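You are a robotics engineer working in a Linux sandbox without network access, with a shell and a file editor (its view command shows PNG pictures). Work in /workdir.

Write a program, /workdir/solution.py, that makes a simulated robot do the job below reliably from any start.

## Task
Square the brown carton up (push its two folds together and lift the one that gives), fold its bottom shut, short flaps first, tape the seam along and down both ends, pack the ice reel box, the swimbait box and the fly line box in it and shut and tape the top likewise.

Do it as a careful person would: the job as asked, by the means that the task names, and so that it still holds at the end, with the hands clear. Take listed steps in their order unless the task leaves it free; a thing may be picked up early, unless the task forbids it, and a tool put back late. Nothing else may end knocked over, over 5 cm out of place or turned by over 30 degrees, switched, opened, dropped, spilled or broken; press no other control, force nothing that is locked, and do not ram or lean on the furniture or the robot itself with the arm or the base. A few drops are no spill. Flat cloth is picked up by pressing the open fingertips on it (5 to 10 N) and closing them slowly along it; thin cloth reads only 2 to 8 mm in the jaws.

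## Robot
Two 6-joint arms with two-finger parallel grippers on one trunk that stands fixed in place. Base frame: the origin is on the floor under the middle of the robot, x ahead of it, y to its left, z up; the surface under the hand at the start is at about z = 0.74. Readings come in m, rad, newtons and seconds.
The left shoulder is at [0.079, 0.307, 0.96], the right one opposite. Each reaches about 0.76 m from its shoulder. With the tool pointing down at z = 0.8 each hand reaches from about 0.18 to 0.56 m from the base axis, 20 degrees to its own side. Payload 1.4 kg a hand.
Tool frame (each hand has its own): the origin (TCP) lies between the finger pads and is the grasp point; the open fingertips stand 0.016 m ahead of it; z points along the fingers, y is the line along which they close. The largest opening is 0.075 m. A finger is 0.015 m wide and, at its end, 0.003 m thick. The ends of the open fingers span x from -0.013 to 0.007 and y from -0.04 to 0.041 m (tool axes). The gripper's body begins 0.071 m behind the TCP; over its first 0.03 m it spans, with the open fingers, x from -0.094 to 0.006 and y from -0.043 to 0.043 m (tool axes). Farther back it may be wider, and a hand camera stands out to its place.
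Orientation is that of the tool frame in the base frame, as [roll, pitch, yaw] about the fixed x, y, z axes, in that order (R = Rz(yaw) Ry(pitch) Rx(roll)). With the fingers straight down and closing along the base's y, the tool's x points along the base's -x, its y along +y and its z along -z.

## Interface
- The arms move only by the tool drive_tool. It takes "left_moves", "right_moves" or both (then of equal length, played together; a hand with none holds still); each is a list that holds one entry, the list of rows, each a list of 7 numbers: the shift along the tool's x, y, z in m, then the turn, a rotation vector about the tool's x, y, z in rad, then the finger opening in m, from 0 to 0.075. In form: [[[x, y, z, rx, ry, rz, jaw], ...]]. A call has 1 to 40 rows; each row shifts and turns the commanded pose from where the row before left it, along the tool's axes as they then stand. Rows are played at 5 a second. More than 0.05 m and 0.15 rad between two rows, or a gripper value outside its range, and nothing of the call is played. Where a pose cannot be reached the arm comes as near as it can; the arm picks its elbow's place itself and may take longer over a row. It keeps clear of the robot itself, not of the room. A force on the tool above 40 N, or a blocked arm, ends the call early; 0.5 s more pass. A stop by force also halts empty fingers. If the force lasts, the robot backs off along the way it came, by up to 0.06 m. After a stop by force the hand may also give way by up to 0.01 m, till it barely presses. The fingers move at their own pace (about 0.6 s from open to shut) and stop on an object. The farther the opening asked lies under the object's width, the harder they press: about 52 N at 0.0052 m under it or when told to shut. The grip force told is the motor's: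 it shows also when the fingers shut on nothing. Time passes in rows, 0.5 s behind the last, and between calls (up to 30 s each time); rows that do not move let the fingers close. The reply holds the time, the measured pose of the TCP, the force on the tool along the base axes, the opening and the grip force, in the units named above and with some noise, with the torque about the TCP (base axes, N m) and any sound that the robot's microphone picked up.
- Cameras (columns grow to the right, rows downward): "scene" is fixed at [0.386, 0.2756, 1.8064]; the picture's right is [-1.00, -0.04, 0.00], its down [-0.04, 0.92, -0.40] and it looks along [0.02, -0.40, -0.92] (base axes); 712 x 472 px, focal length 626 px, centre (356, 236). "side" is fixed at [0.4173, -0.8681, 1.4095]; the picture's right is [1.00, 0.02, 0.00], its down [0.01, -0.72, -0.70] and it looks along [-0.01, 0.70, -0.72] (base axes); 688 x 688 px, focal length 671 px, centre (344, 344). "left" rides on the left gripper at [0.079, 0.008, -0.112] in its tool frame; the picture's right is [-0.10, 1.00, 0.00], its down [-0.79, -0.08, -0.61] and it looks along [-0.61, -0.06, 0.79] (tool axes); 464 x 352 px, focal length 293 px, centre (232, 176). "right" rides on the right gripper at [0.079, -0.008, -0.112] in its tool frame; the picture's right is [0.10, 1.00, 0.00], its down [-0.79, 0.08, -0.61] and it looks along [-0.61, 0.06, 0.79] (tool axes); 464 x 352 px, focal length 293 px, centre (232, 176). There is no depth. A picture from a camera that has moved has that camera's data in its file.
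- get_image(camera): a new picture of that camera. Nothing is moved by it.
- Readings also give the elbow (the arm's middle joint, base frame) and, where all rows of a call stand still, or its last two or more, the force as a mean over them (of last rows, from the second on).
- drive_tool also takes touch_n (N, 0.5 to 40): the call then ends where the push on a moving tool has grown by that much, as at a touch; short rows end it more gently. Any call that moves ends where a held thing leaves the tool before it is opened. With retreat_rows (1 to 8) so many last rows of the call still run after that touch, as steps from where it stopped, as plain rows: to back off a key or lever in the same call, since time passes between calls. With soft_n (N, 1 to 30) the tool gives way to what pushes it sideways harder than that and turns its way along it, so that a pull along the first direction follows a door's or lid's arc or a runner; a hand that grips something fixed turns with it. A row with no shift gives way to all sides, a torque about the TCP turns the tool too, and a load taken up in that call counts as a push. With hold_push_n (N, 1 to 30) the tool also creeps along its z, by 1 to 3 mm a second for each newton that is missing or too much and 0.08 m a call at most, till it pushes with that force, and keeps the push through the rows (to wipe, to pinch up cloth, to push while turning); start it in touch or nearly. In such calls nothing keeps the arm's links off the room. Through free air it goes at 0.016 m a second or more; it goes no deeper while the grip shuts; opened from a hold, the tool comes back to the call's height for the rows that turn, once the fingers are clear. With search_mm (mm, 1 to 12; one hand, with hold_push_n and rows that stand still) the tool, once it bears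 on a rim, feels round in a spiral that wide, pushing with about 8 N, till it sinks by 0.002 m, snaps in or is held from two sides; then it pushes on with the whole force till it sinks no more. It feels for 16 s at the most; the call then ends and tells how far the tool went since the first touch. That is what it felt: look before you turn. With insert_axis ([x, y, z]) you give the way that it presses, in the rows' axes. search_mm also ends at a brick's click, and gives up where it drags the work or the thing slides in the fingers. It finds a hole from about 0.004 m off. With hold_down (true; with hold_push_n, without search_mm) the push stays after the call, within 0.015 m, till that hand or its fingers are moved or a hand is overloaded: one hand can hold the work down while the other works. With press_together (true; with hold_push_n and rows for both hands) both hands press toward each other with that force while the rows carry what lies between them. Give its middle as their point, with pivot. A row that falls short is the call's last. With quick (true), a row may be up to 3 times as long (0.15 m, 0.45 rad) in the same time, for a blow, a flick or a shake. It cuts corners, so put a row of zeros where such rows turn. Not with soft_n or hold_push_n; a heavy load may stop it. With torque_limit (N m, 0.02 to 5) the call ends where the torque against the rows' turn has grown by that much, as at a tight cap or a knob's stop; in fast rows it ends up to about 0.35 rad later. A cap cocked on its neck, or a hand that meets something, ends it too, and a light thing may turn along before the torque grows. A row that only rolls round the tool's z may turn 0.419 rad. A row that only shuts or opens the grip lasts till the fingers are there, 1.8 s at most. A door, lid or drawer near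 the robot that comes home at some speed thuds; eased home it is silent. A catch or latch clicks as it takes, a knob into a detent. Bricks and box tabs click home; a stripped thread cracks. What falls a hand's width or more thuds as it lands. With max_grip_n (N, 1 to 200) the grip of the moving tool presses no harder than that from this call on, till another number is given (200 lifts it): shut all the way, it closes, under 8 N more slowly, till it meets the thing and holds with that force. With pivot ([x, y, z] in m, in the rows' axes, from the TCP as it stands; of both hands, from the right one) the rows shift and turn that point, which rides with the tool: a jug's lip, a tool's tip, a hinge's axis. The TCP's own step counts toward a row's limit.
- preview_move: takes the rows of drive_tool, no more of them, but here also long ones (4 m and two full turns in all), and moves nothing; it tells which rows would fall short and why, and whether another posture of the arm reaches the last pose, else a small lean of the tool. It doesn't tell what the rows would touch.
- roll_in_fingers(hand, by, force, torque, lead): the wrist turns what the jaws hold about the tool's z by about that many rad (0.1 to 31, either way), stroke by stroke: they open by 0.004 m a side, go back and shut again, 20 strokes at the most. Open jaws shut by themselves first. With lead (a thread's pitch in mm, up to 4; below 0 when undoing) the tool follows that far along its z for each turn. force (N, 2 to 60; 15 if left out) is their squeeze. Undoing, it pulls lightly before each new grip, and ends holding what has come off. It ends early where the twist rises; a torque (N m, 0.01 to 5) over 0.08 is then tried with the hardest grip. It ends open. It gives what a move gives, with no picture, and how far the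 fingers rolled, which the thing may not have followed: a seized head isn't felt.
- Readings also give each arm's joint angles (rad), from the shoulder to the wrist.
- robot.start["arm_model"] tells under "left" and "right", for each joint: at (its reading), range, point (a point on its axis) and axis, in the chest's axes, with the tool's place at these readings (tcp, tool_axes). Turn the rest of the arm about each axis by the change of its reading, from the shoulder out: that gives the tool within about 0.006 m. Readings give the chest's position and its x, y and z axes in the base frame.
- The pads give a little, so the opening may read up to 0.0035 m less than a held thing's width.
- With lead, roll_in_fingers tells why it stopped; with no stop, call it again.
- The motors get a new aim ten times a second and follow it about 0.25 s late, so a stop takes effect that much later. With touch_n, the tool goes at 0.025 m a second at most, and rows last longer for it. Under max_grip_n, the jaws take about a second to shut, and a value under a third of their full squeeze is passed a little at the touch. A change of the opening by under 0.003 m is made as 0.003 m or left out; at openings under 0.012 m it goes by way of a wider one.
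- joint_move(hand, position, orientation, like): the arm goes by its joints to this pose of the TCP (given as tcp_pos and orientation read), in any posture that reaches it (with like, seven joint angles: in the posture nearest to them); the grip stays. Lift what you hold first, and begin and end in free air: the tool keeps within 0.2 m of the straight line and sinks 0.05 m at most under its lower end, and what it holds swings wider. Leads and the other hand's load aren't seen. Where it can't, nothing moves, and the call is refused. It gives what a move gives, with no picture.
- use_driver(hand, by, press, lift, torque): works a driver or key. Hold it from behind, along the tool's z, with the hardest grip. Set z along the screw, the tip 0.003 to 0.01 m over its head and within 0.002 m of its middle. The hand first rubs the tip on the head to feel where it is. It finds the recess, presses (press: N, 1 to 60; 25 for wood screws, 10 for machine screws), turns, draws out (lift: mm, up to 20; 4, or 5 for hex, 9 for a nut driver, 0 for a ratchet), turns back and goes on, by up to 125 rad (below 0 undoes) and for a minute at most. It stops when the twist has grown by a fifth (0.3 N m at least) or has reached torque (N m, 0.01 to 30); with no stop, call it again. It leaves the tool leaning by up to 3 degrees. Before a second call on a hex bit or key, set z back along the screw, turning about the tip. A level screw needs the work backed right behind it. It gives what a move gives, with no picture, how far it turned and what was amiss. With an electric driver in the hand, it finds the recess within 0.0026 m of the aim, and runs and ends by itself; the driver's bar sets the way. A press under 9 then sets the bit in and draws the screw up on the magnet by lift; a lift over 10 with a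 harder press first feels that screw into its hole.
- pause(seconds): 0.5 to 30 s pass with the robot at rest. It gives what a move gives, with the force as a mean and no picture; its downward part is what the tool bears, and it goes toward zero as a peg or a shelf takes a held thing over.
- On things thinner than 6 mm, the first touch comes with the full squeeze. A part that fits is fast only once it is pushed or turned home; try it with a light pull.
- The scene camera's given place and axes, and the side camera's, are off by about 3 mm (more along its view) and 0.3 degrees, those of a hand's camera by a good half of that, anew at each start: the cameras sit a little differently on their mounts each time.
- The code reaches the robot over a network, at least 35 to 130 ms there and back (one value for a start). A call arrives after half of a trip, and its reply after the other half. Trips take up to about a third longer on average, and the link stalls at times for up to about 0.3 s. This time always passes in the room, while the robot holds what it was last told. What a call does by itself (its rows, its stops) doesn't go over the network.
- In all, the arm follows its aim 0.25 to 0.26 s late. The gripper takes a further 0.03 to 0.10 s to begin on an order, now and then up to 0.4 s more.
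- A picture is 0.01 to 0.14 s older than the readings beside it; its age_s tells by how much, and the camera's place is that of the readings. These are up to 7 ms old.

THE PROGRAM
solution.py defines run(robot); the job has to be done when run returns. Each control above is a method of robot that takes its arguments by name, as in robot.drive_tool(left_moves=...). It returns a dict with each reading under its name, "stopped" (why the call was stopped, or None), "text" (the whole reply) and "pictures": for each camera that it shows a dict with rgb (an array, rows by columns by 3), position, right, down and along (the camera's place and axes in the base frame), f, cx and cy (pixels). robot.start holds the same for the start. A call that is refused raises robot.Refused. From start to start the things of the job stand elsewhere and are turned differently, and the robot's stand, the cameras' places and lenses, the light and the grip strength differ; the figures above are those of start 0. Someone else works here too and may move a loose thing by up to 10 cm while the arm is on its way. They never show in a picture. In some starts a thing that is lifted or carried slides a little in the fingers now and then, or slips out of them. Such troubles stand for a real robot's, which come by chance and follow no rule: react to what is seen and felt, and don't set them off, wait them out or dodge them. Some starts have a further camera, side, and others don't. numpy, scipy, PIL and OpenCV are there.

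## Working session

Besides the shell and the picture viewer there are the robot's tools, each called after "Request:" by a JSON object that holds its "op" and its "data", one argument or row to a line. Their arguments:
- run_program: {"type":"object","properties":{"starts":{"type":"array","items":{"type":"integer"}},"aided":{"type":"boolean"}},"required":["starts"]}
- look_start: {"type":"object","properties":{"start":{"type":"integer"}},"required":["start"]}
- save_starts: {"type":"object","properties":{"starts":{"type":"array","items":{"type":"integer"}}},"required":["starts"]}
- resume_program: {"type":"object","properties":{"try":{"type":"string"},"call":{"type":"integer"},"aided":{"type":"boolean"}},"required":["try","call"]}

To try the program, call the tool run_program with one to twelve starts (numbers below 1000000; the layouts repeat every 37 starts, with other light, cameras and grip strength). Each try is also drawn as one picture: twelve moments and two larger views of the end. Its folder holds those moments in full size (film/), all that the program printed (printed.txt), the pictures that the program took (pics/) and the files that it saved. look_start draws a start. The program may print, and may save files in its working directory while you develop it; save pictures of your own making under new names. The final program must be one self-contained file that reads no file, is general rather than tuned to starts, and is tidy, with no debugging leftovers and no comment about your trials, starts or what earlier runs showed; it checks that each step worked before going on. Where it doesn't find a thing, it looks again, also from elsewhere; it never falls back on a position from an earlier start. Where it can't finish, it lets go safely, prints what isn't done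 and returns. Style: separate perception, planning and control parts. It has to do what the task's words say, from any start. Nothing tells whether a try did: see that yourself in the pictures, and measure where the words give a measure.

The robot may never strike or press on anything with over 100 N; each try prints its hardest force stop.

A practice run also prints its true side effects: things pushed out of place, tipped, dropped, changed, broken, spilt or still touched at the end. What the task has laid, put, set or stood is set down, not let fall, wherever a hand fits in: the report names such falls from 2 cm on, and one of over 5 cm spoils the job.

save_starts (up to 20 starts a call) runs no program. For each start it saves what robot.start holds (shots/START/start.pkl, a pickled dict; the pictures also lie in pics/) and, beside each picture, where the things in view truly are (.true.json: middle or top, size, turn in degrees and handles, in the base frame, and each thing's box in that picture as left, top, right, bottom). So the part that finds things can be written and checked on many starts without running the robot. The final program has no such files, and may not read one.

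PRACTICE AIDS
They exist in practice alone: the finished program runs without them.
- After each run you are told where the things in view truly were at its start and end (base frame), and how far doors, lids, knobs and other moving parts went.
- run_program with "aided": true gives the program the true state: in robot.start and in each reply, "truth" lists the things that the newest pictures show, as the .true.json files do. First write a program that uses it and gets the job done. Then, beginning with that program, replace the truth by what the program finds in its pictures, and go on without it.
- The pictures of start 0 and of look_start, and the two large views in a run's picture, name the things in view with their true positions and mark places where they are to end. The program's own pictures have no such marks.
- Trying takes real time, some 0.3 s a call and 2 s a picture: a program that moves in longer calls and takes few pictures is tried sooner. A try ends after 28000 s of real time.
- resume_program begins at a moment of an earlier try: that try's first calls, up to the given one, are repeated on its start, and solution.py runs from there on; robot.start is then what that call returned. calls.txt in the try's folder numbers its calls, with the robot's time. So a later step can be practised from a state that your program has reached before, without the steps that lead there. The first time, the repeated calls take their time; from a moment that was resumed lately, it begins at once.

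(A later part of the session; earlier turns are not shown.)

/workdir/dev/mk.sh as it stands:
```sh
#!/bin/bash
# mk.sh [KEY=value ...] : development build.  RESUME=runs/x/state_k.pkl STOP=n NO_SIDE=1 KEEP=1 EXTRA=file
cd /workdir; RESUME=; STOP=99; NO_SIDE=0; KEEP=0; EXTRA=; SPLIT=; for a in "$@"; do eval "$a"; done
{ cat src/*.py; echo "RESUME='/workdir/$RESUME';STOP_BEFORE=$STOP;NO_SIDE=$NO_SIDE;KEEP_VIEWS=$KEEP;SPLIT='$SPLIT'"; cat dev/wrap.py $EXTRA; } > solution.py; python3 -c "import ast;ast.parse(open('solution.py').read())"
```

```bash
cd /workdir && grep -n "fly line\|pull:\|PRINT\|===== \(8\|9\|10\)\|fingers left" runs/083_start34/log.txt | awk -F: '$1>300' | cut -c1-200 | head -60
```

```text
336:[357 652s] ===== 8 turning the carton over real=867
341:[359 652s]    fit fly line box 13 20 0.65
342:[359 652s] LOC fly line box (0.695,0.137,0.757,85) ['sc', 'si'] err[-0.1  3.6  0.5] +1.1d tilt0 
347:[364 659s]    fit fly line box 67 82 0.82
348:[364 659s] LOC fly line box (0.692,0.135,0.757,85) ['sc', 'si', 'le'] err[-2.9  2.4  0.5] +0.6d tilt0 
349:[365 665s] pull:2650 | l[0.567 0.17  0.815] e[ 1. -0. -2.] 0.3d F[-0. -0. -1.] g0 w87? b 90 90 90 90 t -0 -0? 2 -0 @0.466,-0.135,0.866 y143 t90
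350:[367 665s]    fit fly line box 0 8 0.00
352:[371 667s]    fit fly line box 0 48 0.00
353:[371 667s]    find fly line box 19 31 0.61 3
354:[371 667s] LOC fly line box (0.696,0.137,0.757,83) ['le', 'sc', 'si'] err[0.9 2.7 0.5] -0.0d tilt0 
357:[376 671s]    fit fly line box 71 84 0.85
358:[376 671s] LOC fly line box (0.691,0.135,0.757,83) ['sc', 'si', 'le'] err[-3.6  1.4  0.5] +0.4d tilt0 
359:[377 677s]    MOVED fly line box [0.695, 0.134, 0.757] 83.0 -> [0.648, 0.141, 0.766] 82.0 90
360:[377 677s] pull:2650 | l[0.565 0.166 0.814] e[ 1. -3. -3.] 0.5d F[-0. -0. -1.] g0 w87? b 90 90 90 90 t -0 -0? 2 -0 @0.466,-0.135,0.866 y143 t90
361:[379 677s]    fit fly line box 0 8 0.00
364:[384 680s]    fit fly line box 1 46 0.02
365:[384 680s]    find fly line box 21 35 0.60 3
366:[384 680s] LOC fly line box (0.658,0.140,0.757,83) ['le', 'sc', 'si'] err[ 9.8 -1.3 -8.5] +1.4d tilt90 
369:[389 685s]    fit fly line box 51 86 0.59
370:[389 685s]    find fly line box 51 86 0.59 3
371:[389 685s] LOC fly line box (0.654,0.142,0.757,83) ['sc', 'si', 'le'] err[ 5.8  1.  -8.5] +1.1d tilt90 
372:[390 691s]    MOVED fly line box [0.648, 0.141, 0.766] 82.0 -> [0.546, 0.201, 0.766] 82.0 90
373:[390 691s] pull:2650 | l[0.54  0.207 0.814] e[-2.  1. -4.] 0.4d F[ 0.  0. -2.] g0 w87? b 90 90 90 90 t -0 -0? 2 -0 @0.466,-0.135,0.866 y143 t90
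374:[392 691s]    fit fly line box 6 10 0.60
377:[397 694s]    fit fly line box 26 58 0.45
378:[397 694s]    find fly line box 26 58 0.45 3
379:[397 694s] LOC fly line box (0.552,0.201,0.757,83) ['le', 'sc', 'si'] err[ 6.  -0.3 -8.5] +0.7d tilt90 
423:[454 776s] ===== 9 packing the ice reel box real=1024
429:[461 790s] fingers left 2.4mm 57.1N
432:[464 796s] fingers left 29.6mm 0.0N
442:[477 812s] fingers left 56.0mm 11.5N
453:[489 827s] fingers left 64.0mm 0.0N
456:[492 832s] ===== 10 packing the fly line box real=1099
458:[496 837s]    fit fly line box 35 70 0.50
459:[496 837s]    find fly line box 34 70 0.49 3
460:[496 837s] LOC fly line box (0.547,0.187,0.757,83) ['sc', 'si', 'le'] err[  1.3 -14.2  -8.5] +1.0d tilt90 
462:[498 843s] fingers left 34.8mm 10.4N
463:[499 845s] fingers left 74.8mm 0.1N
464:PRINT trying again: the grip has missed the fly line box
480:[513 862s]    fit fly line box 4 5 0.80
481:[513 862s] LOC fly line box (0.547,0.187,0.757,83) ['sc', 'si'] err[ -1.7 -14.2  -8.5] -2.0d tilt90 
485:[517 868s]    fit fly line box 31 68 0.46
486:[517 868s]    find fly line box 33 86 0.38 3
487:[517 868s] LOC fly line box (0.552,0.180,0.757,85) ['sc', 'si', 'le'] err[  3.4 -21.3  -8.5] +0.4d tilt90 
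489:[519 874s]    MOVED fly line box [0.549, 0.201, 0.766] 85.0 -> [0.554, 0.2, 0.766] 85.0 90
490:[519 874s] fingers left 34.4mm 9.4N
491:[520 876s] fingers left 74.4mm 0.1N
492:PRINT trying again: the grip has missed the fly line box
509:[535 896s]    fit fly line box 1 4 0.25
510:[535 896s] LOC fly line box (0.552,0.180,0.757,85) ['sc', 'si'] err[ -1.6 -20.3  -8.5] +0.4d tilt90 
514:[539 902s]    fit fly line box 27 73 0.37
515:[539 902s]    find fly line box 36 86 0.42 3
516:[539 902s] LOC fly line box (0.559,0.200,0.757,86) ['sc', 'si', 'le'] err[ 5.5  0.2 -8.5] +0.7d tilt90 
517:PRINT trying again: the fly line box is not where it was
533:[553 920s]    fit fly line box 6 7 0.86
534:[553 920s] LOC fly line box (0.559,0.200,0.757,86) ['sc', 'si'] err[ 5.5  0.2 -8.5] +0.7d tilt90 
538:[557 928s]    fit fly line box 32 91 0.35
539:[557 928s]    find fly line box 35 86 0.41 3
540:[557 928s] LOC fly line box (0.543,0.187,0.757,85) ['sc', 'si', 'le'] err[-11.2 -12.9  -8.5] -0.2d tilt90 
541:PRINT trying again: the fly line box is not where it was
```

```bash
cd /workdir && sed -n '226,320p' src/32_finding.py; bash dev/at.sh 083_start16 3;  bash dev/mk.sh STOP=4 SPLIT=square KEEP=1
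```

```text
def spots_in(xs, ys, pitch):
    return np.column_stack(grid(np.arange(*xs, pitch), np.arange(*ys, pitch)))


def spots_with(views, colour, height, count):
    """The spots above the table at which the views agree best on this colour."""
    spots = spots_in((0.1, 0.9), (-0.85, 0.6), 0.008)
    points = np.column_stack([spots, np.full(len(spots), height)])
    votes = sum(view.lookup(view.free * (cv2.blur(view.like(colour), (5, 5)) - 0.2), view.project(points))
                for view in views)
    best = np.argsort(-votes)[:count]
    return spots[best[votes[best] > 0.2]]


def guesses(views, thing, attitudes):
    """A few likely poses of a thing anywhere on the table, resting in one of these attitudes."""
    (colour, blocks), = thing.parts.items()
    found = []
    for axes in attitudes:
        frame = thing.resting(pose(axes=axes))
        if colour == "card":
            frames = scattered(frame, spots_in((0.2, 0.66), (-0.5, 0.3), 0.015), np.arange(-90, 90, 6) * DEG)
            found += likeliest(views, thing, frames, 0.008, 0.06, count=3)
        elif colour == "paper":
            frames = scattered(frame, spots_in((0.45, 0.9), (-0.45, 0.2), 0.012), np.arange(-28, 29, 4) * DEG)
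            found += likeliest(views, thing, frames, 0.007, 0.03, count=3)
        elif len(spots := spots_with(views, colour, TABLE + 0.03, 150)):
            frames = scattered(frame, spots, np.arange(0, 360, 10) * DEG)
            frames = shifted(frames, (frames[:, :3, 3] - apply(frames, blocks[0].frame[:3, 3])) * (1, 1, 0))
            found += likeliest(views, thing, frames, 0.004, 0.012, count=3)
    return [at(thing, frame) for frame in found]


def roll_evidence(views, gun):
    """How much of the place of the gun's roll has the colours of tape and hub."""
    points = apply(gun.frame, ROLL + 0.045 * swung(X, Y, np.arange(12) * np.pi / 6))
    return np.mean([sample(np.maximum(view.like("tape"), view.like("red")), view.project(points)) * view.clear_to(points, ())
                    for view in views])


def find(views, thing, attitudes, hiding):
    """The best fit of a thing anywhere on the table."""
    fits = [refined(views, guess, hiding, NARROWING[thing.name in ITEMS:]) for guess in guesses(views, thing, attitudes)]
    for fit in fits if thing.name == GUN else ():
        fit.merit *= roll_evidence(views, fit.thing)
    return best_fit(fits or [Fit(thing, 0, 0)])


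def resting_attitudes(thing):
    """The ways in which a thing may lie on the table."""
    if thing.name in ITEMS:
        return [np.eye(3), rot(SHUT * X), rot(SHUT * Y)]
    if thing.name == GUN:
        return [np.eye(3), rot(np.pi * X), *GUN_ON_EDGE]
    if thing.is_flat():
        return [thing.frame[:3, :3]]
    return [np.eye(3), rot(SHUT * X), rot(np.pi * X)]


def nearest_twin(thing, frame):
    """Of a thing's poses that look alike, the one that is turned least from this frame."""
    if thing.name == GUN or gap(thing.frame, frame)[1] < SHUT:
        return thing
    twin = at(thing, nudged(thing.frame, (0, 0, np.pi)))
    if thing.name == CARTON and not thing.is_flat():
        twin = thing.half_turned()
    return min(thing, twin, key=lambda other: gap(other.frame, frame)[1])


def right_way_round(views, carton):
    """The flat carton or its half turn, whichever has the slots of its upper layer on dark lines."""
    def darkness(twin):
        along, end, across = grid(np.linspace(0.065, 0.115, 8), [-1, 1], np.linspace(-0.012, 0.012, 17))
        points = apply(twin.place(), np.column_stack([0.04 + across, end * along, np.full(len(end), 0.01)]))
        total = 0
        for view in views:
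            light = sample(view.light, view.project(points)).reshape(-1, 17)
            seen = view.clear_to(points, ()).reshape(-1, 17).all(axis=1)
            total += np.sum(seen * (np.median(light, axis=1) - light.min(axis=1) - 0.2))
        return total

    return max(carton, at(carton, nudged(carton.frame, (0, 0, np.pi))), key=darkness)


def find_table(views):
    """The outline of the part of the table that the views show."""
    xs, ys = np.arange(0.0, 1.0, 0.01), np.arange(-1.0, 0.8, 0.01)
    points = np.column_stack(grid(xs, ys, [TABLE]))
    votes = sum(view.lookup(view.free * (view.like("table") - 0.3), view.project(points)) for view in views)
    patches, count = ndimage.label(ndimage.binary_opening(votes.reshape(len(xs), -1) > 0.2, iterations=2))
    sizes = np.bincount(patches.ravel(), minlength=2)[1:]
    table = np.isin(patches, 1 + np.flatnonzero(sizes > 0.15 * sizes.max())).ravel()
    return ConvexHull(points[table, :2]).equations if count else None


083_start16 3 ['89', '148.8', 's', 'pause']
```

```bash
cd /workdir && grep -B12 -A6 "passed its limit" runs/083_start11/log.txt | grep -v "   fit" | cut -c1-260 | head -24; echo; grep -B8 -A3 "PRINT trying" runs/083_start28/log.txt | cut -c1-200 | head -14;  grep "=====\|TAPE\|LOAD tape" runs/083_start28/log.txt | cut -c1-150
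```

```text
[468 823s] put_in:2967 | l[0.307 0.054 0.792] e[-0. -1.  1.] 0.3d F[-0.  0. -0.] g51 f11:ftf+2 P16:rtf-1 held[-0.  3. -3.] w87 b 90 90 90 90 t -0 1 -1 1 @0.283,0.018,0.792 y135 t90
[469 825s]    MOVED fly line box [0.309, 0.053, 0.779] -44.0 -> [0.309, 0.049, 0.765] -42.0 0
[469 825s] fingers left 58.5mm 0.1N
[470 828s] put_in:2972 | l[0.317 0.067 0.978] e[-1. -1. -0.] 0.2d F[ 1. -1.  1.] g59 w87 b 90 90 90 90 t -0 1 -1 1 @0.280,0.016,0.792 y135 t90
[472 830s] pause (0.5,) w87 b 90 90 90 90 t -0 1 -1 1 @0.280,0.016,0.792 y135 t90
[472 830s] ===== 11 packing the swimbait box real=1111
[473 834s]    MOVED fly line box [0.309, 0.049, 0.765] -42.0 -> [0.308, 0.044, 0.765] -40.0 0
[473 834s] approach:2605>travel | l[0.275 0.264 0.817] e[-0.  1. -1.] 0.6d F[2. 1. 1.] g75 
[476 834s] LOC swimbait box (0.314,0.265,0.755,1) ['sc', 'si', 'le'] err[-1.5 -1.1  0. ] -0.5d tilt0 
[477 836s]    MOVED ice reel box [0.357, 0.089, 0.766] -42.0 -> [0.356, 0.084, 0.766] -42.0 3
[477 836s]    MOVED fly line box [0.308, 0.044, 0.765] -40.0 -> [0.307, 0.04, 0.765] -40.0 0
[477 836s]    ! ['stopped in row 4 (left hand): the force on the tool passed its limit at 52 N (the readings are from after the stop); the commanded pose is now the measured one']
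PRINT trying again: stopped in row 4 (left hand): the force on the tool passed its limit at 52 N (the readings are from after the stop); the commanded pose is now the measured one
[478 836s] withdraw:2338 | l[0.271 0.259 0.781] e[ 3.  2. -1.] 1.1d F[ 0. -0.  1.] g75 | r[ 0.474 -0.123  0.938] e[0. 0. 0.] 0.1d F[ 1. -0. -1.] g30 w87 b 90? 90? 90? 90? t -0 1 -1 1 @0.280,0.005,0.792 y137 t90
[479 839s] withdraw:2346 | l[0.257 0.321 0.843] e[ 2.  1. -2.] 1.7d F[-0. -1. -0.] g75 w87 b 90? 90? 90? 90? t -0 1 -1 1 @0.280,0.005,0.792 y137 t90
[480 841s] clear_hands:2586>travel | l[0.264 0.44  1.041] e[-2. -1.  1.] 1.8d F[ 0.  0. -1.] g75 
[481 845s] clear_hands:2586>travel | r[ 0.151 -0.534  0.961] e[ 0. -1.  1.] 0.5d F[ 0. -0.  1.] g30 
[483 845s] LOC brown carton (0.328,0.062,0.792,-43) ['sc', 'si'] err[-2.2 -1.2  0.3] -0.1d lean2.3 up[-0.  1.  1. -0.]  w87 b 90? 90? 90? 90? t -0? 1 -1? 1 @0.280,0.005,0.792 y137 t90

[343 622s] LOC tape gun (0.424,-0.473,0.769,36) ['sc', 'si', 'ri'] err[ 1.8 -1.6 -0. ] +0.7d tilt0 
[344 624s] take_gun:2840 | r[ 0.399 -0.512  0.759] e[ 2.  1. -2.] 0.6d F[0. 0. 0.] g55 f0:table+2 w87 b 90 90 90 90 t 0? -0 0 1 @0.482,-0.129,0.866 y143 t90
[345 626s] fingers right 21.7mm 57.5N
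[346 627s] take_gun:2848 | r[ 0.4   -0.511  0.787] e[ -4.  -1. -10.] 2.2d F[ 1.  0. -5.] g22 held[-3. -2. -0.] w87 b 90 90 90 90 t 0? -0 0 1 @0.482,-0.129,0.866 y143 t90
[347 636s] tape:2900>travel | r[ 0.578 -0.284  1.097] e[ -2.   1. -12.] 3.2d F[-0.  0. -4.] g22 held[-5. -2.  2.] roller[156.   3.  42.] true[159.   5.  46.] 
[348 639s] inspect_load:2461>travel | l[ 0.502 -0.136  1.13 ] e[-2.  3. -3.] 0.9d F[-1.  1. -1.] g0 
[349 640s] inspect_load:2461>travel | l[ 0.503 -0.139  1.133] e[-0. -1.  0.] 0.2d F[-2.  1. -1.] g0 
[353 640s]    fit tape gun 66 134 0.49
PRINT trying again: the tape gun has shifted in the fingers
[354 641s] withdraw:2338 | l[ 0.504 -0.14   1.134] e[ 0. -1.  1.] 0.2d F[-2.  1. -1.] g0 | r[ 0.577 -0.283  1.096] e[ -2.   1. -15.] 3.9d F[ 2. -1. -4.] g22 held[-4. -3.  1.] roller[154.   3.  41.] tr
[355 650s] lay_gun:2852>travel | r[ 0.4   -0.513  0.792] e[-4. -4. -5.] 2.3d F[ 0. -0. -3.] g22 held[-2. -3. -1.] 
[356 651s] lay_gun:2853 | r[ 0.4   -0.513  0.761] e[-3. -3. -6.] 2.3d F[ 0.  0. -3.] g22 H68:table-1 held[-3. -2. -2.] w87 b 90 90 90 90 t 0 -0? 0 1 @0.482,-0.129,0.866 y143 t90
[1 1s] ===== 0 finding the things real=1
[33 80s] ===== 1 making room real=101
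[36 93s] ===== 2 laying the carton straight real=131
[48 110s] ===== 3 squaring the carton up real=151
[73 159s] ===== 4 standing the carton bottom up real=218
[109 217s] ===== 5 folding the bottom's short flaps real=301
[200 372s] ===== 6 folding the bottom's long flaps real=513
[237 447s] ===== 7 taping the bottom real=601
[265 488s] LOAD tape gun [-0.045 -0.017 -0.011] [ 0.329  0.    -0.944] err[ 1.5 -1.8  5.8] handle[ 3.9 -1.   5. ] 
[317 590s] TAPE [0.71 0.73 0.71 0.76 0.69 0.74 0.74 0.77 0.75 0.73 0.15 0.12 0.11 0.73 0.18 0.02]
[384 689s] TAPE [0.72 0.73 0.73 0.72 0.75 0.71 0.73 0.73 0.76 0.77 0.18 0.17 0.16 0.7  0.25 0.02]
[399 717s] LOAD tape gun [-0.049 -0.017 -0.009] [ 0.168  0.    -0.986] err[ 2.2 -1.7  5.6] handle[ 4.7 -1.2  5.2] 
[450 817s] TAPE [0.73 0.73 0.73 0.75 0.69 0.74 0.77 0.75 0.73 0.74 0.1  0.1  0.1  0.74 0.17 0.01]
[474 857s] LOAD tape gun [-0.046 -0.017 -0.009] [ 0.336 -0.    -0.942] err[ 2.2 -2.1  6.8] handle[ 4.8 -1.   7.2] 
[525 958s] TAPE [0.71 0.72 0.72 0.71 0.73 0.72 0.72 0.71 0.72 0.72 0.17 0.18 0.17 0.71 0.73 0.74]
[526 960s] ===== 8 turning the carton over real=1412
[586 1051s] ===== 9 packing the ice reel box real=1538
[625 1105s] ===== 10 packing the fly line box real=1610
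[646 1138s] ===== 11 packing the swimbait box real=1657
[667 1174s] ===== 12 folding the top's short flaps real=1707
[758 1342s] ===== 13 folding the top's long flaps real=1929
[796 1415s] ===== 14 taping the top real=2018
[810 1436s] LOAD tape gun [-0.048 -0.017 -0.009] [ 0.32  -0.001 -0.947] err[ 1.8 -2.3  5.4] handle[ 4.  -2.5  4.7] 
[860 1535s] TAPE [0.75 0.75 0.73 0.73 0.74 0.77 0.71 0.74 0.74 0.68 0.41 0.42 0.4  0.77 0.76 0.75]
[861 1537s] ===== 15 putting the tape gun back real=2246
```

```bash
cd /workdir; wc -l src/*.py; cat src/70_job.py
```

```text
   124 src/10_geometry.py
    91 src/20_arm.py
   200 src/22_shapes.py
   118 src/25_clearance.py
   204 src/30_vision.py
   320 src/32_finding.py
   151 src/40_scene.py
    80 src/42_plan_looks.py
   118 src/43_plan_flat.py
   182 src/44_plan_flaps.py
   112 src/45_plan_carry.py
   143 src/46_plan_items.py
    74 src/47_plan_gun.py
   129 src/48_plan_tape.py
   123 src/49_plan_places.py
   179 src/60_rig.py
   185 src/62_lookout.py
   462 src/70_job.py
  2995 total
# ----------------------------------------------------------------------------------------------
# Control: the job, step by step
# ----------------------------------------------------------------------------------------------

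class Job:
    def __init__(self, robot):
        self.scene = Scene()
        self.rig = Rig(robot, self.scene)
        self.lookout = Lookout(self.rig)
        self.squaring_place = self.squaring_worth = self.gun_home = self.taken_from = None
        self.gun_taken, self.taped, self.packed = False, False, {}

    def steps(self):
        return [("finding the things", self.survey),
                ("making room", self.make_room),
                ("laying the carton straight", self.lay_straight),
                ("squaring the carton up", self.square_up),
                ("standing the carton bottom up", self.stand_up),
                ("folding the bottom's short flaps", self.shut_shorts),
                ("folding the bottom's long flaps", self.shut_longs),
                ("taping the bottom", self.seal),
                ("turning the carton over", self.turn_over),
                *[("packing the " + name, functools.partial(self.pack, name)) for name in PACKING],
                ("folding the top's short flaps", self.shut_shorts),
                ("folding the top's long flaps", self.shut_longs),
                ("taping the top", self.seal),
                ("putting the tape gun back", self.return_gun)]

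    def achieve(self, done, act, attempts=4):
        """Act until a check is passed; after a mishap, back out and take stock before going on."""
        for attempt in range(attempts):
            try:
                if done():
                    return
                act()
            except Mishap as mishap:
                print("trying again:", mishap)
                self.recover(closely=attempt > 0 or not isinstance(mishap, Moved))
        if not done():
            raise Stuck("too many attempts have failed")

    def clear_hands(self):
        """Back out of the work, lay down what is held and draw the arms back."""
        rig = self.rig
        for _ in range(3):
            with contextlib.suppress(Mishap):
                rig.withdraw()
                for hand, (name, _) in list(rig.held.items()):
                    if name == GUN:
                        self.lay_gun(self.taken_from)
                    else:
                        self.set_down(hand, self.taken_from)
                return rig.rest(*HANDS)

    def recover(self, closely):
        self.clear_hands()
        views, fallen = self.lookout.views(), self.rig.fallen
        with contextlib.suppress(Mishap):
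            self.lookout.relocate_carton(views, closely)
            for name in [GUN, *ITEMS]:
                if name in fallen and name in ITEMS and self.lookout.sees_inside("left", name):
                    self.note_packed(name)
                elif name in fallen:
                    self.lookout.find_anew(name, views)
                elif name in self.scene.things:
                    self.lookout.locate(name, views)

    def approach(self, name, goals, opening=None):
        """Bring hands to poses near a thing and look again. Gives the small shift that the new look asks for."""
        before = self.scene.things[name].frame
        for hand, goal in goals.items():
            self.rig.travel(hand, goal, opening[hand] if isinstance(opening, dict) else opening)
        now = self.lookout.locate(name, self.lookout.views(*goals)).frame
        distance, angle = gap(before, now)
        if distance > 0.015 or angle > 6 * DEG:
            raise Moved(f"the {name} is not where it was")
        return now @ inverse(before)

    def survey(self):
        self.lookout.survey()
        self.gun_home = self.scene.things[GUN].frame

    # Boxes

    def take(self, name, hand, grip):
        rig, box = self.rig, self.scene.things[name]
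        tool = self.approach(name, {hand: shifted(box.frame @ grip, HOVER * Z)}, OPEN) @ box.frame @ grip
        rig.follow({hand: [shifted(tool, 0.03 * Z), tool]}, 0.08)
        rig.set_fingers(hand, 0, force=12, rows=6)
        if abs(rig.gap(hand) - width_in(box, grip) + 0.002) > 0.006:
            rig.set_fingers(hand, OPEN)
            raise Mishap(f"the grip has missed the {name}")
        self.taken_from = rig.hold(hand, name, grip, tool)
        rig.follow({hand: [shifted(tool, 0.025 * Z)]}, 0.08)

    def transfer(self, name, goals):
        try:
            hand, grip, goal = plan_transfer(self.scene, name, goals)
        except Mishap:
            return self.pull(name)
        self.take(name, hand, grip)
        self.set_down(hand, goal)

    def set_down(self, hand, goal):
        rig, (name, grip) = self.rig, self.rig.held[hand]
        rig.travel(hand, shifted(goal @ grip, 0.025 * Z))
        rig.follow({hand: [shifted(goal @ grip, -0.001 * Z)]}, 0.05)
        rig.release(hand)
        rig.set_fingers(hand, OPEN)
        self.scene.put(at(self.scene.things[name], goal))
        rig.follow({hand: [shifted(goal @ grip, HOVER * Z)]})
        self.lookout.locate(name, self.lookout.views(hand))

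    def pull(self, name):
        stroke = plan_pull(self.scene, name)
        stroke = stroke.moved(self.approach(name, {stroke.hand: stroke.tools[0]}, 0))
        self.rig.play(stroke, speed=0.06)
        thing = self.scene.things[name]
        self.scene.put(at(thing, shifted(thing.frame, stroke.tools[-1, :3, 3] - stroke.tools[0, :3, 3])))
        self.lookout.inspect(name, [stroke.hand])

    def make_room(self):
        self.squaring_place, self.squaring_worth = plan_squaring_place(self.scene.without(*ITEMS))
        self.clear_way(0.012)

    def clear_way(self, leeway=0.025):
        """Set aside any box that lies where the carton is to go; someone may have moved one there."""
        views = self.lookout.views()
        for name in [GUN, *ITEMS]:
            self.lookout.locate(name, views)
        self.park(lambda name: intrusion(self.scene.things[name], needed_room(self.scene, self.squaring_place)) < leeway)

    def park(self, lies_well):
        """Take the boxes that fail a test to where they are out of the way and in easy reach."""
        scene, needed = self.scene, needed_room(self.scene, self.squaring_place)
        for name in sorted(ITEMS, key=lambda name: -scene.things[name].frame[1, 3]):
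            self.achieve(lambda: lies_well(name), lambda: self.transfer(name, parking_spots(scene, name, needed)))

    # The flat carton

    def lay_straight(self):
        def lies_straight():
            place, enough = self.scene.carton.place(), min(0.15, 0.7 * self.squaring_worth)
            distance, angle = gap(place, self.squaring_place)
            return (distance < 0.012 and angle < 3 * DEG or squaring_worths(self.scene, place[None])[0] > enough
                    and stand_up_worth(self.scene, place) > enough)

        self.achieve(lies_straight, lambda: self.slide(lying(self.squaring_place, FLAT)), attempts=7)

    def slide(self, goal):
        strokes, reached = plan_slide(self.scene, goal)
        shift = self.approach(CARTON, {stroke.hand: stroke.tools[0] for stroke in strokes}, 0)
        self.rig.play(*[stroke.moved(shift) for stroke in strokes], speed=0.06)
        self.scene.put(at(self.scene.carton, shift @ reached))
        self.lookout.locate(CARTON, self.lookout.views(*HANDS))

    def square_up(self):
        self.clear_way()
        self.achieve(lambda: abs(self.scene.carton.lean) < 12 * DEG, self.square)

    def square(self):
        rig, carton = self.rig, self.scene.carton
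        squaring = Squaring(carton.place(), carton.lean + SHUT)
        self.approach(CARTON, squaring.beside(0.035), {"left": 0, "right": OPEN})
        squaring.place = self.scene.carton.place()
        rig.follow({hand: [squaring.beside(0.015)[hand], tool] for hand, tool in squaring.beside(-0.006).items()}, 0.05)
        squaring.levels = {hand: np.clip(apply(rig.at(hand), point)[2] - TABLE, -0.006, 0.004)
                           for hand, point in (("left", TIP), ("right", PAD_EDGE))}
        rig.play(*squaring.lift(), speed=0.05)
        rig.follow({"right": [squaring.steady()]}, 0.04)
        rig.follow({"left": [squaring.prop(0.014, 0.01), squaring.prop(0.09, 0.12)]})
        rig.follow({"right": squaring.overbend()}, 0.04)
        rig.pause(8)
        rig.follow({"right": squaring.release()}, 0.06)
        self.scene.put(Carton(-5 * DEG, frame=lying(squaring.place, 85 * DEG)))
        self.lookout.inspect(CARTON, HANDS)

    # Moving the carton

    def stand_up(self):
        self.clear_way()
        self.achieve(lambda: self.scene.carton.stands(), self.tip_up, attempts=6)

    def tip_up(self):
        if planned_worth(plan_stand_up, self.scene) < 2 * LEAST:
            self.squeeze_carry(*plan_squeeze(self.scene, lying_places(self.scene)[:12])[1:])
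        self.pinch_carry(*plan_stand_up(self.scene)[1:])

    def clasp(self, clasp, shift):
        self.rig.follow({clasp.hand: shift @ clasp.tools}, 0.06)
        self.rig.set_fingers(clasp.hand, clasp.shut, clasp.force, rows=5)
        if self.rig.gap(clasp.hand) < BOARD / 3:
            raise Mishap("the grip has missed the flap")

    def unclasp(self, clasp):
        self.rig.set_fingers(clasp.hand, min(max(clasp.opening, self.rig.gap(clasp.hand) + 0.02), OPEN), rows=3)

    def pinch_carry(self, hand, grip, hover, way):
        rig, carton = self.rig, self.scene.carton
        rig.make_way(hand, way @ grip)
        clasp = Clasp(hand, [carton.frame @ hover, carton.frame @ grip])
        self.clasp(clasp, self.approach(CARTON, {hand: clasp.tools[0]}, clasp.opening))
        rig.follow({hand: way[:-1] @ grip}, 0.08, 0.45)
        rig.follow({hand: way[-1:] @ grip}, 0.04)
        self.unclasp(clasp)
        self.scene.put(at(carton, way[-1]))
        rig.follow({hand: [way[-1] @ hover]})
        self.lookout.inspect(CARTON)

    def bring_to(self, places, distance=0.018, angle=6 * DEG):
        """Slide the standing carton to one of the first of these poses: by a free flap, or else by two walls."""
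        scene, goals = self.scene, self.scene.carton.resting(places[:12])

        def is_there():
            scene.put(scene.carton.like(goals[0]))
            distances, angles = gap(scene.carton.frame, goals)
            return np.any((distances < distance) & (angles < angle))

        def slide():
            try:
                plan = plan_pinch(scene, goals)[1:]
            except Mishap:
                return self.slide(goals[0])
            self.pinch_carry(*plan)

        with contextlib.suppress(Stuck):
            self.achieve(is_there, slide, attempts=3)

    def plan_at(self, places, planner, *tolerances):
        """Plan work on the carton at the first of some places; if the arms are cramped there, at the best of the others."""
        self.bring_to(places, *tolerances)
        if planned_worth(planner, self.scene) < 1.5 * LEAST:
            self.bring_to(best_place(self.scene, places, planner)[None], 0.008, 3 * DEG)
        return planner(self.scene)[1:]

    def turn_over(self):
        self.clear_way()
        with contextlib.suppress(Stuck):
            self.park(functools.partial(is_handy, self.scene))
        self.scene.put(self.scene.carton.other_end())
        self.taped = False
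        self.achieve(lambda: self.scene.carton.stands(), self.roll, attempts=6)

    def roll(self):
        places = rolling_places(self.scene)
        self.squeeze_carry(*self.plan_at(places, plan_roll, 0.025, 8 * DEG))

    def squeeze_carry(self, strokes, goal):
        shift = self.approach(CARTON, {stroke.hand: stroke.tools[0] for stroke in strokes}, OPEN)
        self.rig.play(*[stroke.moved(shift) for stroke in strokes], speed=0.05, spin=0.3)
        unmoved = self.scene.carton
        self.scene.put(at(unmoved, shift @ goal))
        self.lookout.inspect(CARTON, HANDS, unmoved)

    # Flaps

    def shut_shorts(self):
        def is_square():
            return abs(self.scene.carton.lean) < 4 * DEG + 0.2 * self.scene.carton.upper[:2].max()

        self.achieve(is_square, self.tuck)
        for index in SHORTS:
            self.achieve(lambda: self.scene.carton.upper[index] > FOLDED, lambda: self.fold(index))
            self.achieve(lambda: self.scene.carton.upper[index] > 82 * DEG, lambda: self.crease(index))

    def shut_longs(self):
        for index in LONGS:
            self.achieve(lambda: self.scene.carton.upper[index] > 35 * DEG, lambda: self.fold(index))

    def tuck(self):
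        rig, (clasps, ways) = self.rig, self.plan_at(taping_places(self.scene), plan_tuck)
        shift = self.approach(CARTON, {clasp.hand: clasp.tools[0] for clasp in clasps}, PINCH_OPENING)
        for clasp in clasps:
            self.clasp(clasp, shift)
        rig.follow({hand: shift @ way[:-3] for hand, way in ways.items()}, 0.04, 0.3)
        rig.pause(4)
        rig.follow({hand: shift @ way[-3:-1] for hand, way in ways.items()}, 0.04, 0.3)
        for clasp in clasps:
            self.unclasp(clasp)
        rig.follow({hand: shift @ way[-1:] for hand, way in ways.items()}, 0.06)
        self.scene.put(self.scene.carton.changed(lean=0.3 * self.scene.carton.lean))
        self.lookout.inspect_flaps(clasps[0].hand, [0], SPRINGS_TO * TUCK)

    def fold(self, index):
        strokes, comes, leaves = self.plan_at(taping_places(self.scene), functools.partial(plan_fold, index=index))
        shift, back = self.approach(CARTON, comes, 0), int(SPRINGS_TO * len(strokes[0].tools))
        self.rig.play(*[stroke.moved(shift) for stroke in strokes], speed=0.04, spin=0.4)
        self.rig.pause(4)
        self.rig.follow({stroke.hand: shift @ [*stroke.tools[:back - 1:-1], leaves[stroke.hand]] for stroke in strokes}, 0.06)
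        self.lookout.inspect_flaps(strokes[0].hand, [index], SPRINGS_TO * BENDS[index])

    def crease(self, index):
        """Folded card springs back, so a short flap is pinched far down against its wall for a while."""
        clasp, = self.plan_at(taping_places(self.scene), functools.partial(plan_straddle, index=index))
        shift = self.approach(CARTON, {clasp.hand: clasp.tools[0]}, clasp.opening)
        self.clasp(clasp, shift)
        self.rig.pause(9)
        self.unclasp(clasp)
        self.rig.follow({clasp.hand: shift @ clasp.tools[::-1]}, 0.08)
        self.lookout.inspect_flaps(clasp.hand, [index], SHUT)

    # The tape gun

    def take_gun(self, grip):
        rig, gun = self.rig, self.scene.things[GUN]
        tool = self.approach(GUN, {"right": shifted(gun.frame @ grip, GUN_HOVER * Z)}, GUN_OPENING) @ gun.frame @ grip
        rig.follow({"right": [shifted(tool, 0.03 * Z), tool]}, 0.08, still=1)
        rig.set_fingers("right", 0, rows=5)
        if abs(rig.gap("right") - width_in(gun, grip)) > 0.004:
            rig.set_fingers("right", GUN_OPENING)
            raise Mishap("the grip has missed the " + GUN)
        self.taken_from = rig.hold("right", GUN, grip, tool)
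        if not self.gun_taken:
            self.gun_home, self.gun_taken = self.taken_from, True
        rig.follow({"right": [tool, shifted(tool, 0.03 * Z)]}, 0.06)

    def lay_gun(self, goal):
        rig, tool = self.rig, goal @ self.rig.held["right"][1]
        rig.travel("right", shifted(tool, 0.03 * Z))
        rig.follow({"right": [tool]}, 0.04)
        rig.release("right")
        rig.follow({"right": [tool]}, 0.04)
        rig.set_fingers("right", GUN_OPENING)
        self.scene.put(at(self.scene.things[GUN], goal))
        rig.follow({"right": [shifted(tool, GUN_HOVER * Z)]})
        if goal[2, 2] > 0.99:
            self.lookout.locate(GUN, self.lookout.views("right"))

    def shift_gun(self, goals):
        """Lay the gun down at one of these poses; one that has fallen is first drawn into reach and righted."""
        fallen_over = quarters_over(self.scene.things[GUN].frame) != 0
        try:
            grip, goal = plan_gun_shift(self.scene, righting_poses(self.scene) if fallen_over else goals)
        except NoWay:
            return self.pull(GUN)
        self.take_gun(grip)
        self.lay_gun(goal)
        if fallen_over:
            self.rig.rest("right")
            self.lookout.find_anew(GUN, [self.lookout.look_over("right", *goal[:2, 3])] + self.lookout.views())

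    def fetch_gun(self, grip):
        """The grip for taping is mostly out of reach, so the gun is first laid down turned."""
        scene = self.scene
        self.achieve(lambda: gun_worth(scene, scene.things[GUN].frame, grip)[0] > 2 * LEAST,
                     lambda: self.shift_gun(gun_stands(scene, self.gun_home, grip)), attempts=7)
        self.take_gun(grip)

    def return_gun(self):
        def is_home():
            distance, angle = gap(self.scene.things[GUN].frame, self.gun_home)
            return distance < 0.03 and angle < 18 * DEG and GUN not in self.rig.fallen

        self.achieve(is_home, lambda: self.shift_gun(gun_spots(self.scene, around(self.gun_home, 0.016, 12 * DEG), 0.003)[::5]),
                     attempts=7)
        self.rig.rest(*HANDS)

    # Taping

    def seal(self):
        self.achieve(lambda: self.taped and self.lookout.inspect_tape(), self.tape, attempts=5)

    def tape(self):
        self.shut_longs()
        rig, (taping,) = self.rig, self.plan_at(taping_places(self.scene), plan_taping)
        self.fetch_gun(taping.grip)
        rig.travel("right", shifted(taping.stroke("start").tools[0], 0.04 * Z))
        taping = Taping(self.scene, [self.lookout.inspect_load("right", from_aside=True)])
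        rig.follow({"right": taping.stroke("start").tools[:1]}, 0.06)
        self.begin_strip(taping)
        self.end_strip(taping)
        self.taped = True
        self.lay_gun(self.taken_from)

    def roll_on(self, *strokes, **manner):
        """Lay tape, which must be heard to come off the roll before anything is heard to part."""
        self.rig.heard.clear()
        self.rig.play(*strokes, **manner)
        sounds = [sound for sound in self.rig.heard if sound in ("rip", "snap")]
        if sounds[:1] != ["rip"]:
            raise Mishap("the tape has parted" if sounds else "the tape has not taken hold")

    def begin_strip(self, taping):
        """The left hand shuts the long flaps and holds them till the tape is up one end and over the corner."""
        rig = self.rig
        self.approach(CARTON, {"left": taping.pressed(0, [OVER_FLAPS], [0]).tools[0]}, OPEN)
        for opening, height, push in ((OPEN, 0.04, 0), (0.06, 0.028, 5), (0.04, 0.013, 10), (HOLD_OPENING, 0, HOLD_PUSHES[0])):
            rig.openings["left"] = opening
            rig.play(taping.pressed(0, [height], [push]), speed=0.04, still=1)
        if taping.left_over_top(0, rig.at("left")) > 0.01:
            raise Mishap("the long flaps do not shut")
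        self.scene.put(self.scene.carton.folded(range(4), SHUT))
        if self.lookout.read_flaps(self.lookout.views("left"), LONGS) < 60 * DEG:
            raise Mishap("a long flap has slipped past the fingers")
        leaving = taping.pressed(0, [0, OVER_FLAPS], [0, 0])
        self.roll_on(taping.stroke("start"), speed=0.035, still=2)
        self.lookout.glance(CARTON, self.lookout.views("left"))
        self.roll_on(taping.stroke("corner"), speed=0.035)
        rig.play(leaving, speed=0.08)
        self.lookout.glance(CARTON, self.lookout.views("left"))
        rig.rest("left")

    def end_strip(self, taping):
        rig = self.rig
        self.roll_on(taping.stroke("seam"), speed=0.04)
        rig.travel("left", taping.pressed(1, [OVER_TOP], [0]).tools[0], HOLD_OPENING)
        self.lookout.glance(CARTON, self.lookout.views("left"))
        rig.play(taping.pressed(1, [0, 0], [0, HOLD_PUSHES[1]]), speed=0.05)
        self.roll_on(*taping.backed("end"), speed=0.03)
        rig.play(*taping.backed("cut"), speed=0.03, spin=0.25)
        rig.play(taping.pressed(1, [0, OVER_TOP], [0, 0]), speed=0.08)
        rig.rest("left")

    # Packing

    def pack(self, name):
        self.achieve(lambda: name in self.packed, lambda: self.put_in(name), attempts=6)

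    def put_in(self, name):
        rig, scene = self.rig, self.scene
        level = FLOOR + (max(self.packed.values()) if len(self.packed) == 2 else 0)
        planner, tolerances = functools.partial(plan_packing, name=name, level=level), (0.025, 10 * DEG)
        self.bring_to(packing_places(scene), *tolerances)
        if not planned_worth(planner, scene) and (stands := packing_stands(scene, name, level)):
            return self.transfer(name, stands)
        hand, grip, way = self.plan_at(packing_places(scene), planner, *tolerances)
        self.take(name, hand, grip)
        self.approach(CARTON, {hand: way[0] @ grip})
        grip = self.lookout.inspect_load(hand)
        tools = plan_packing(scene, name, level, (hand, grip))[3] @ grip
        rig.travel(hand, tools[0])
        try:
            rig.follow({hand: tools[1:3]}, 0.06)
            if rig.follow({hand: tools[3:]}, 0.03, touch_n=10) and rig.at(hand)[2, 3] > tools[-1, 2, 3] + 0.008:
                raise Mishap("the hand has caught on the carton")
            rig.release(hand)
            rig.set_fingers(hand, rig.gap(hand) + 0.008)
        finally:
            rig.follow({hand: [tool for tool in tools[::-1] if tool[2, 3] > rig.at(hand)[2, 3]] or tools[:1]}, 0.08)
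        if not self.lookout.sees_inside(hand, name):
            rig.fallen.add(name)
            raise Mishap(f"the {name} is not in the carton")
        self.note_packed(name)

    def note_packed(self, name):
        box = self.scene.things.pop(name)
        self.rig.fallen.discard(name)
        self.packed[name] = 2 * box.solids[0].half[np.abs(box.frame[2, :3]).argmax()]


def run(robot):
    job = Job(robot)
    steps = job.steps()
    for index, (_, step) in enumerate(steps):
        try:
            step()
        except (Stuck, Mishap) as trouble:
            print(f"Giving up: {trouble}. Not done:", ", ".join(name for name, _ in steps[index:]) + ".")
            with contextlib.suppress(Stuck):
                job.clear_hands()
            return
    print("The carton is packed and taped shut.")
```

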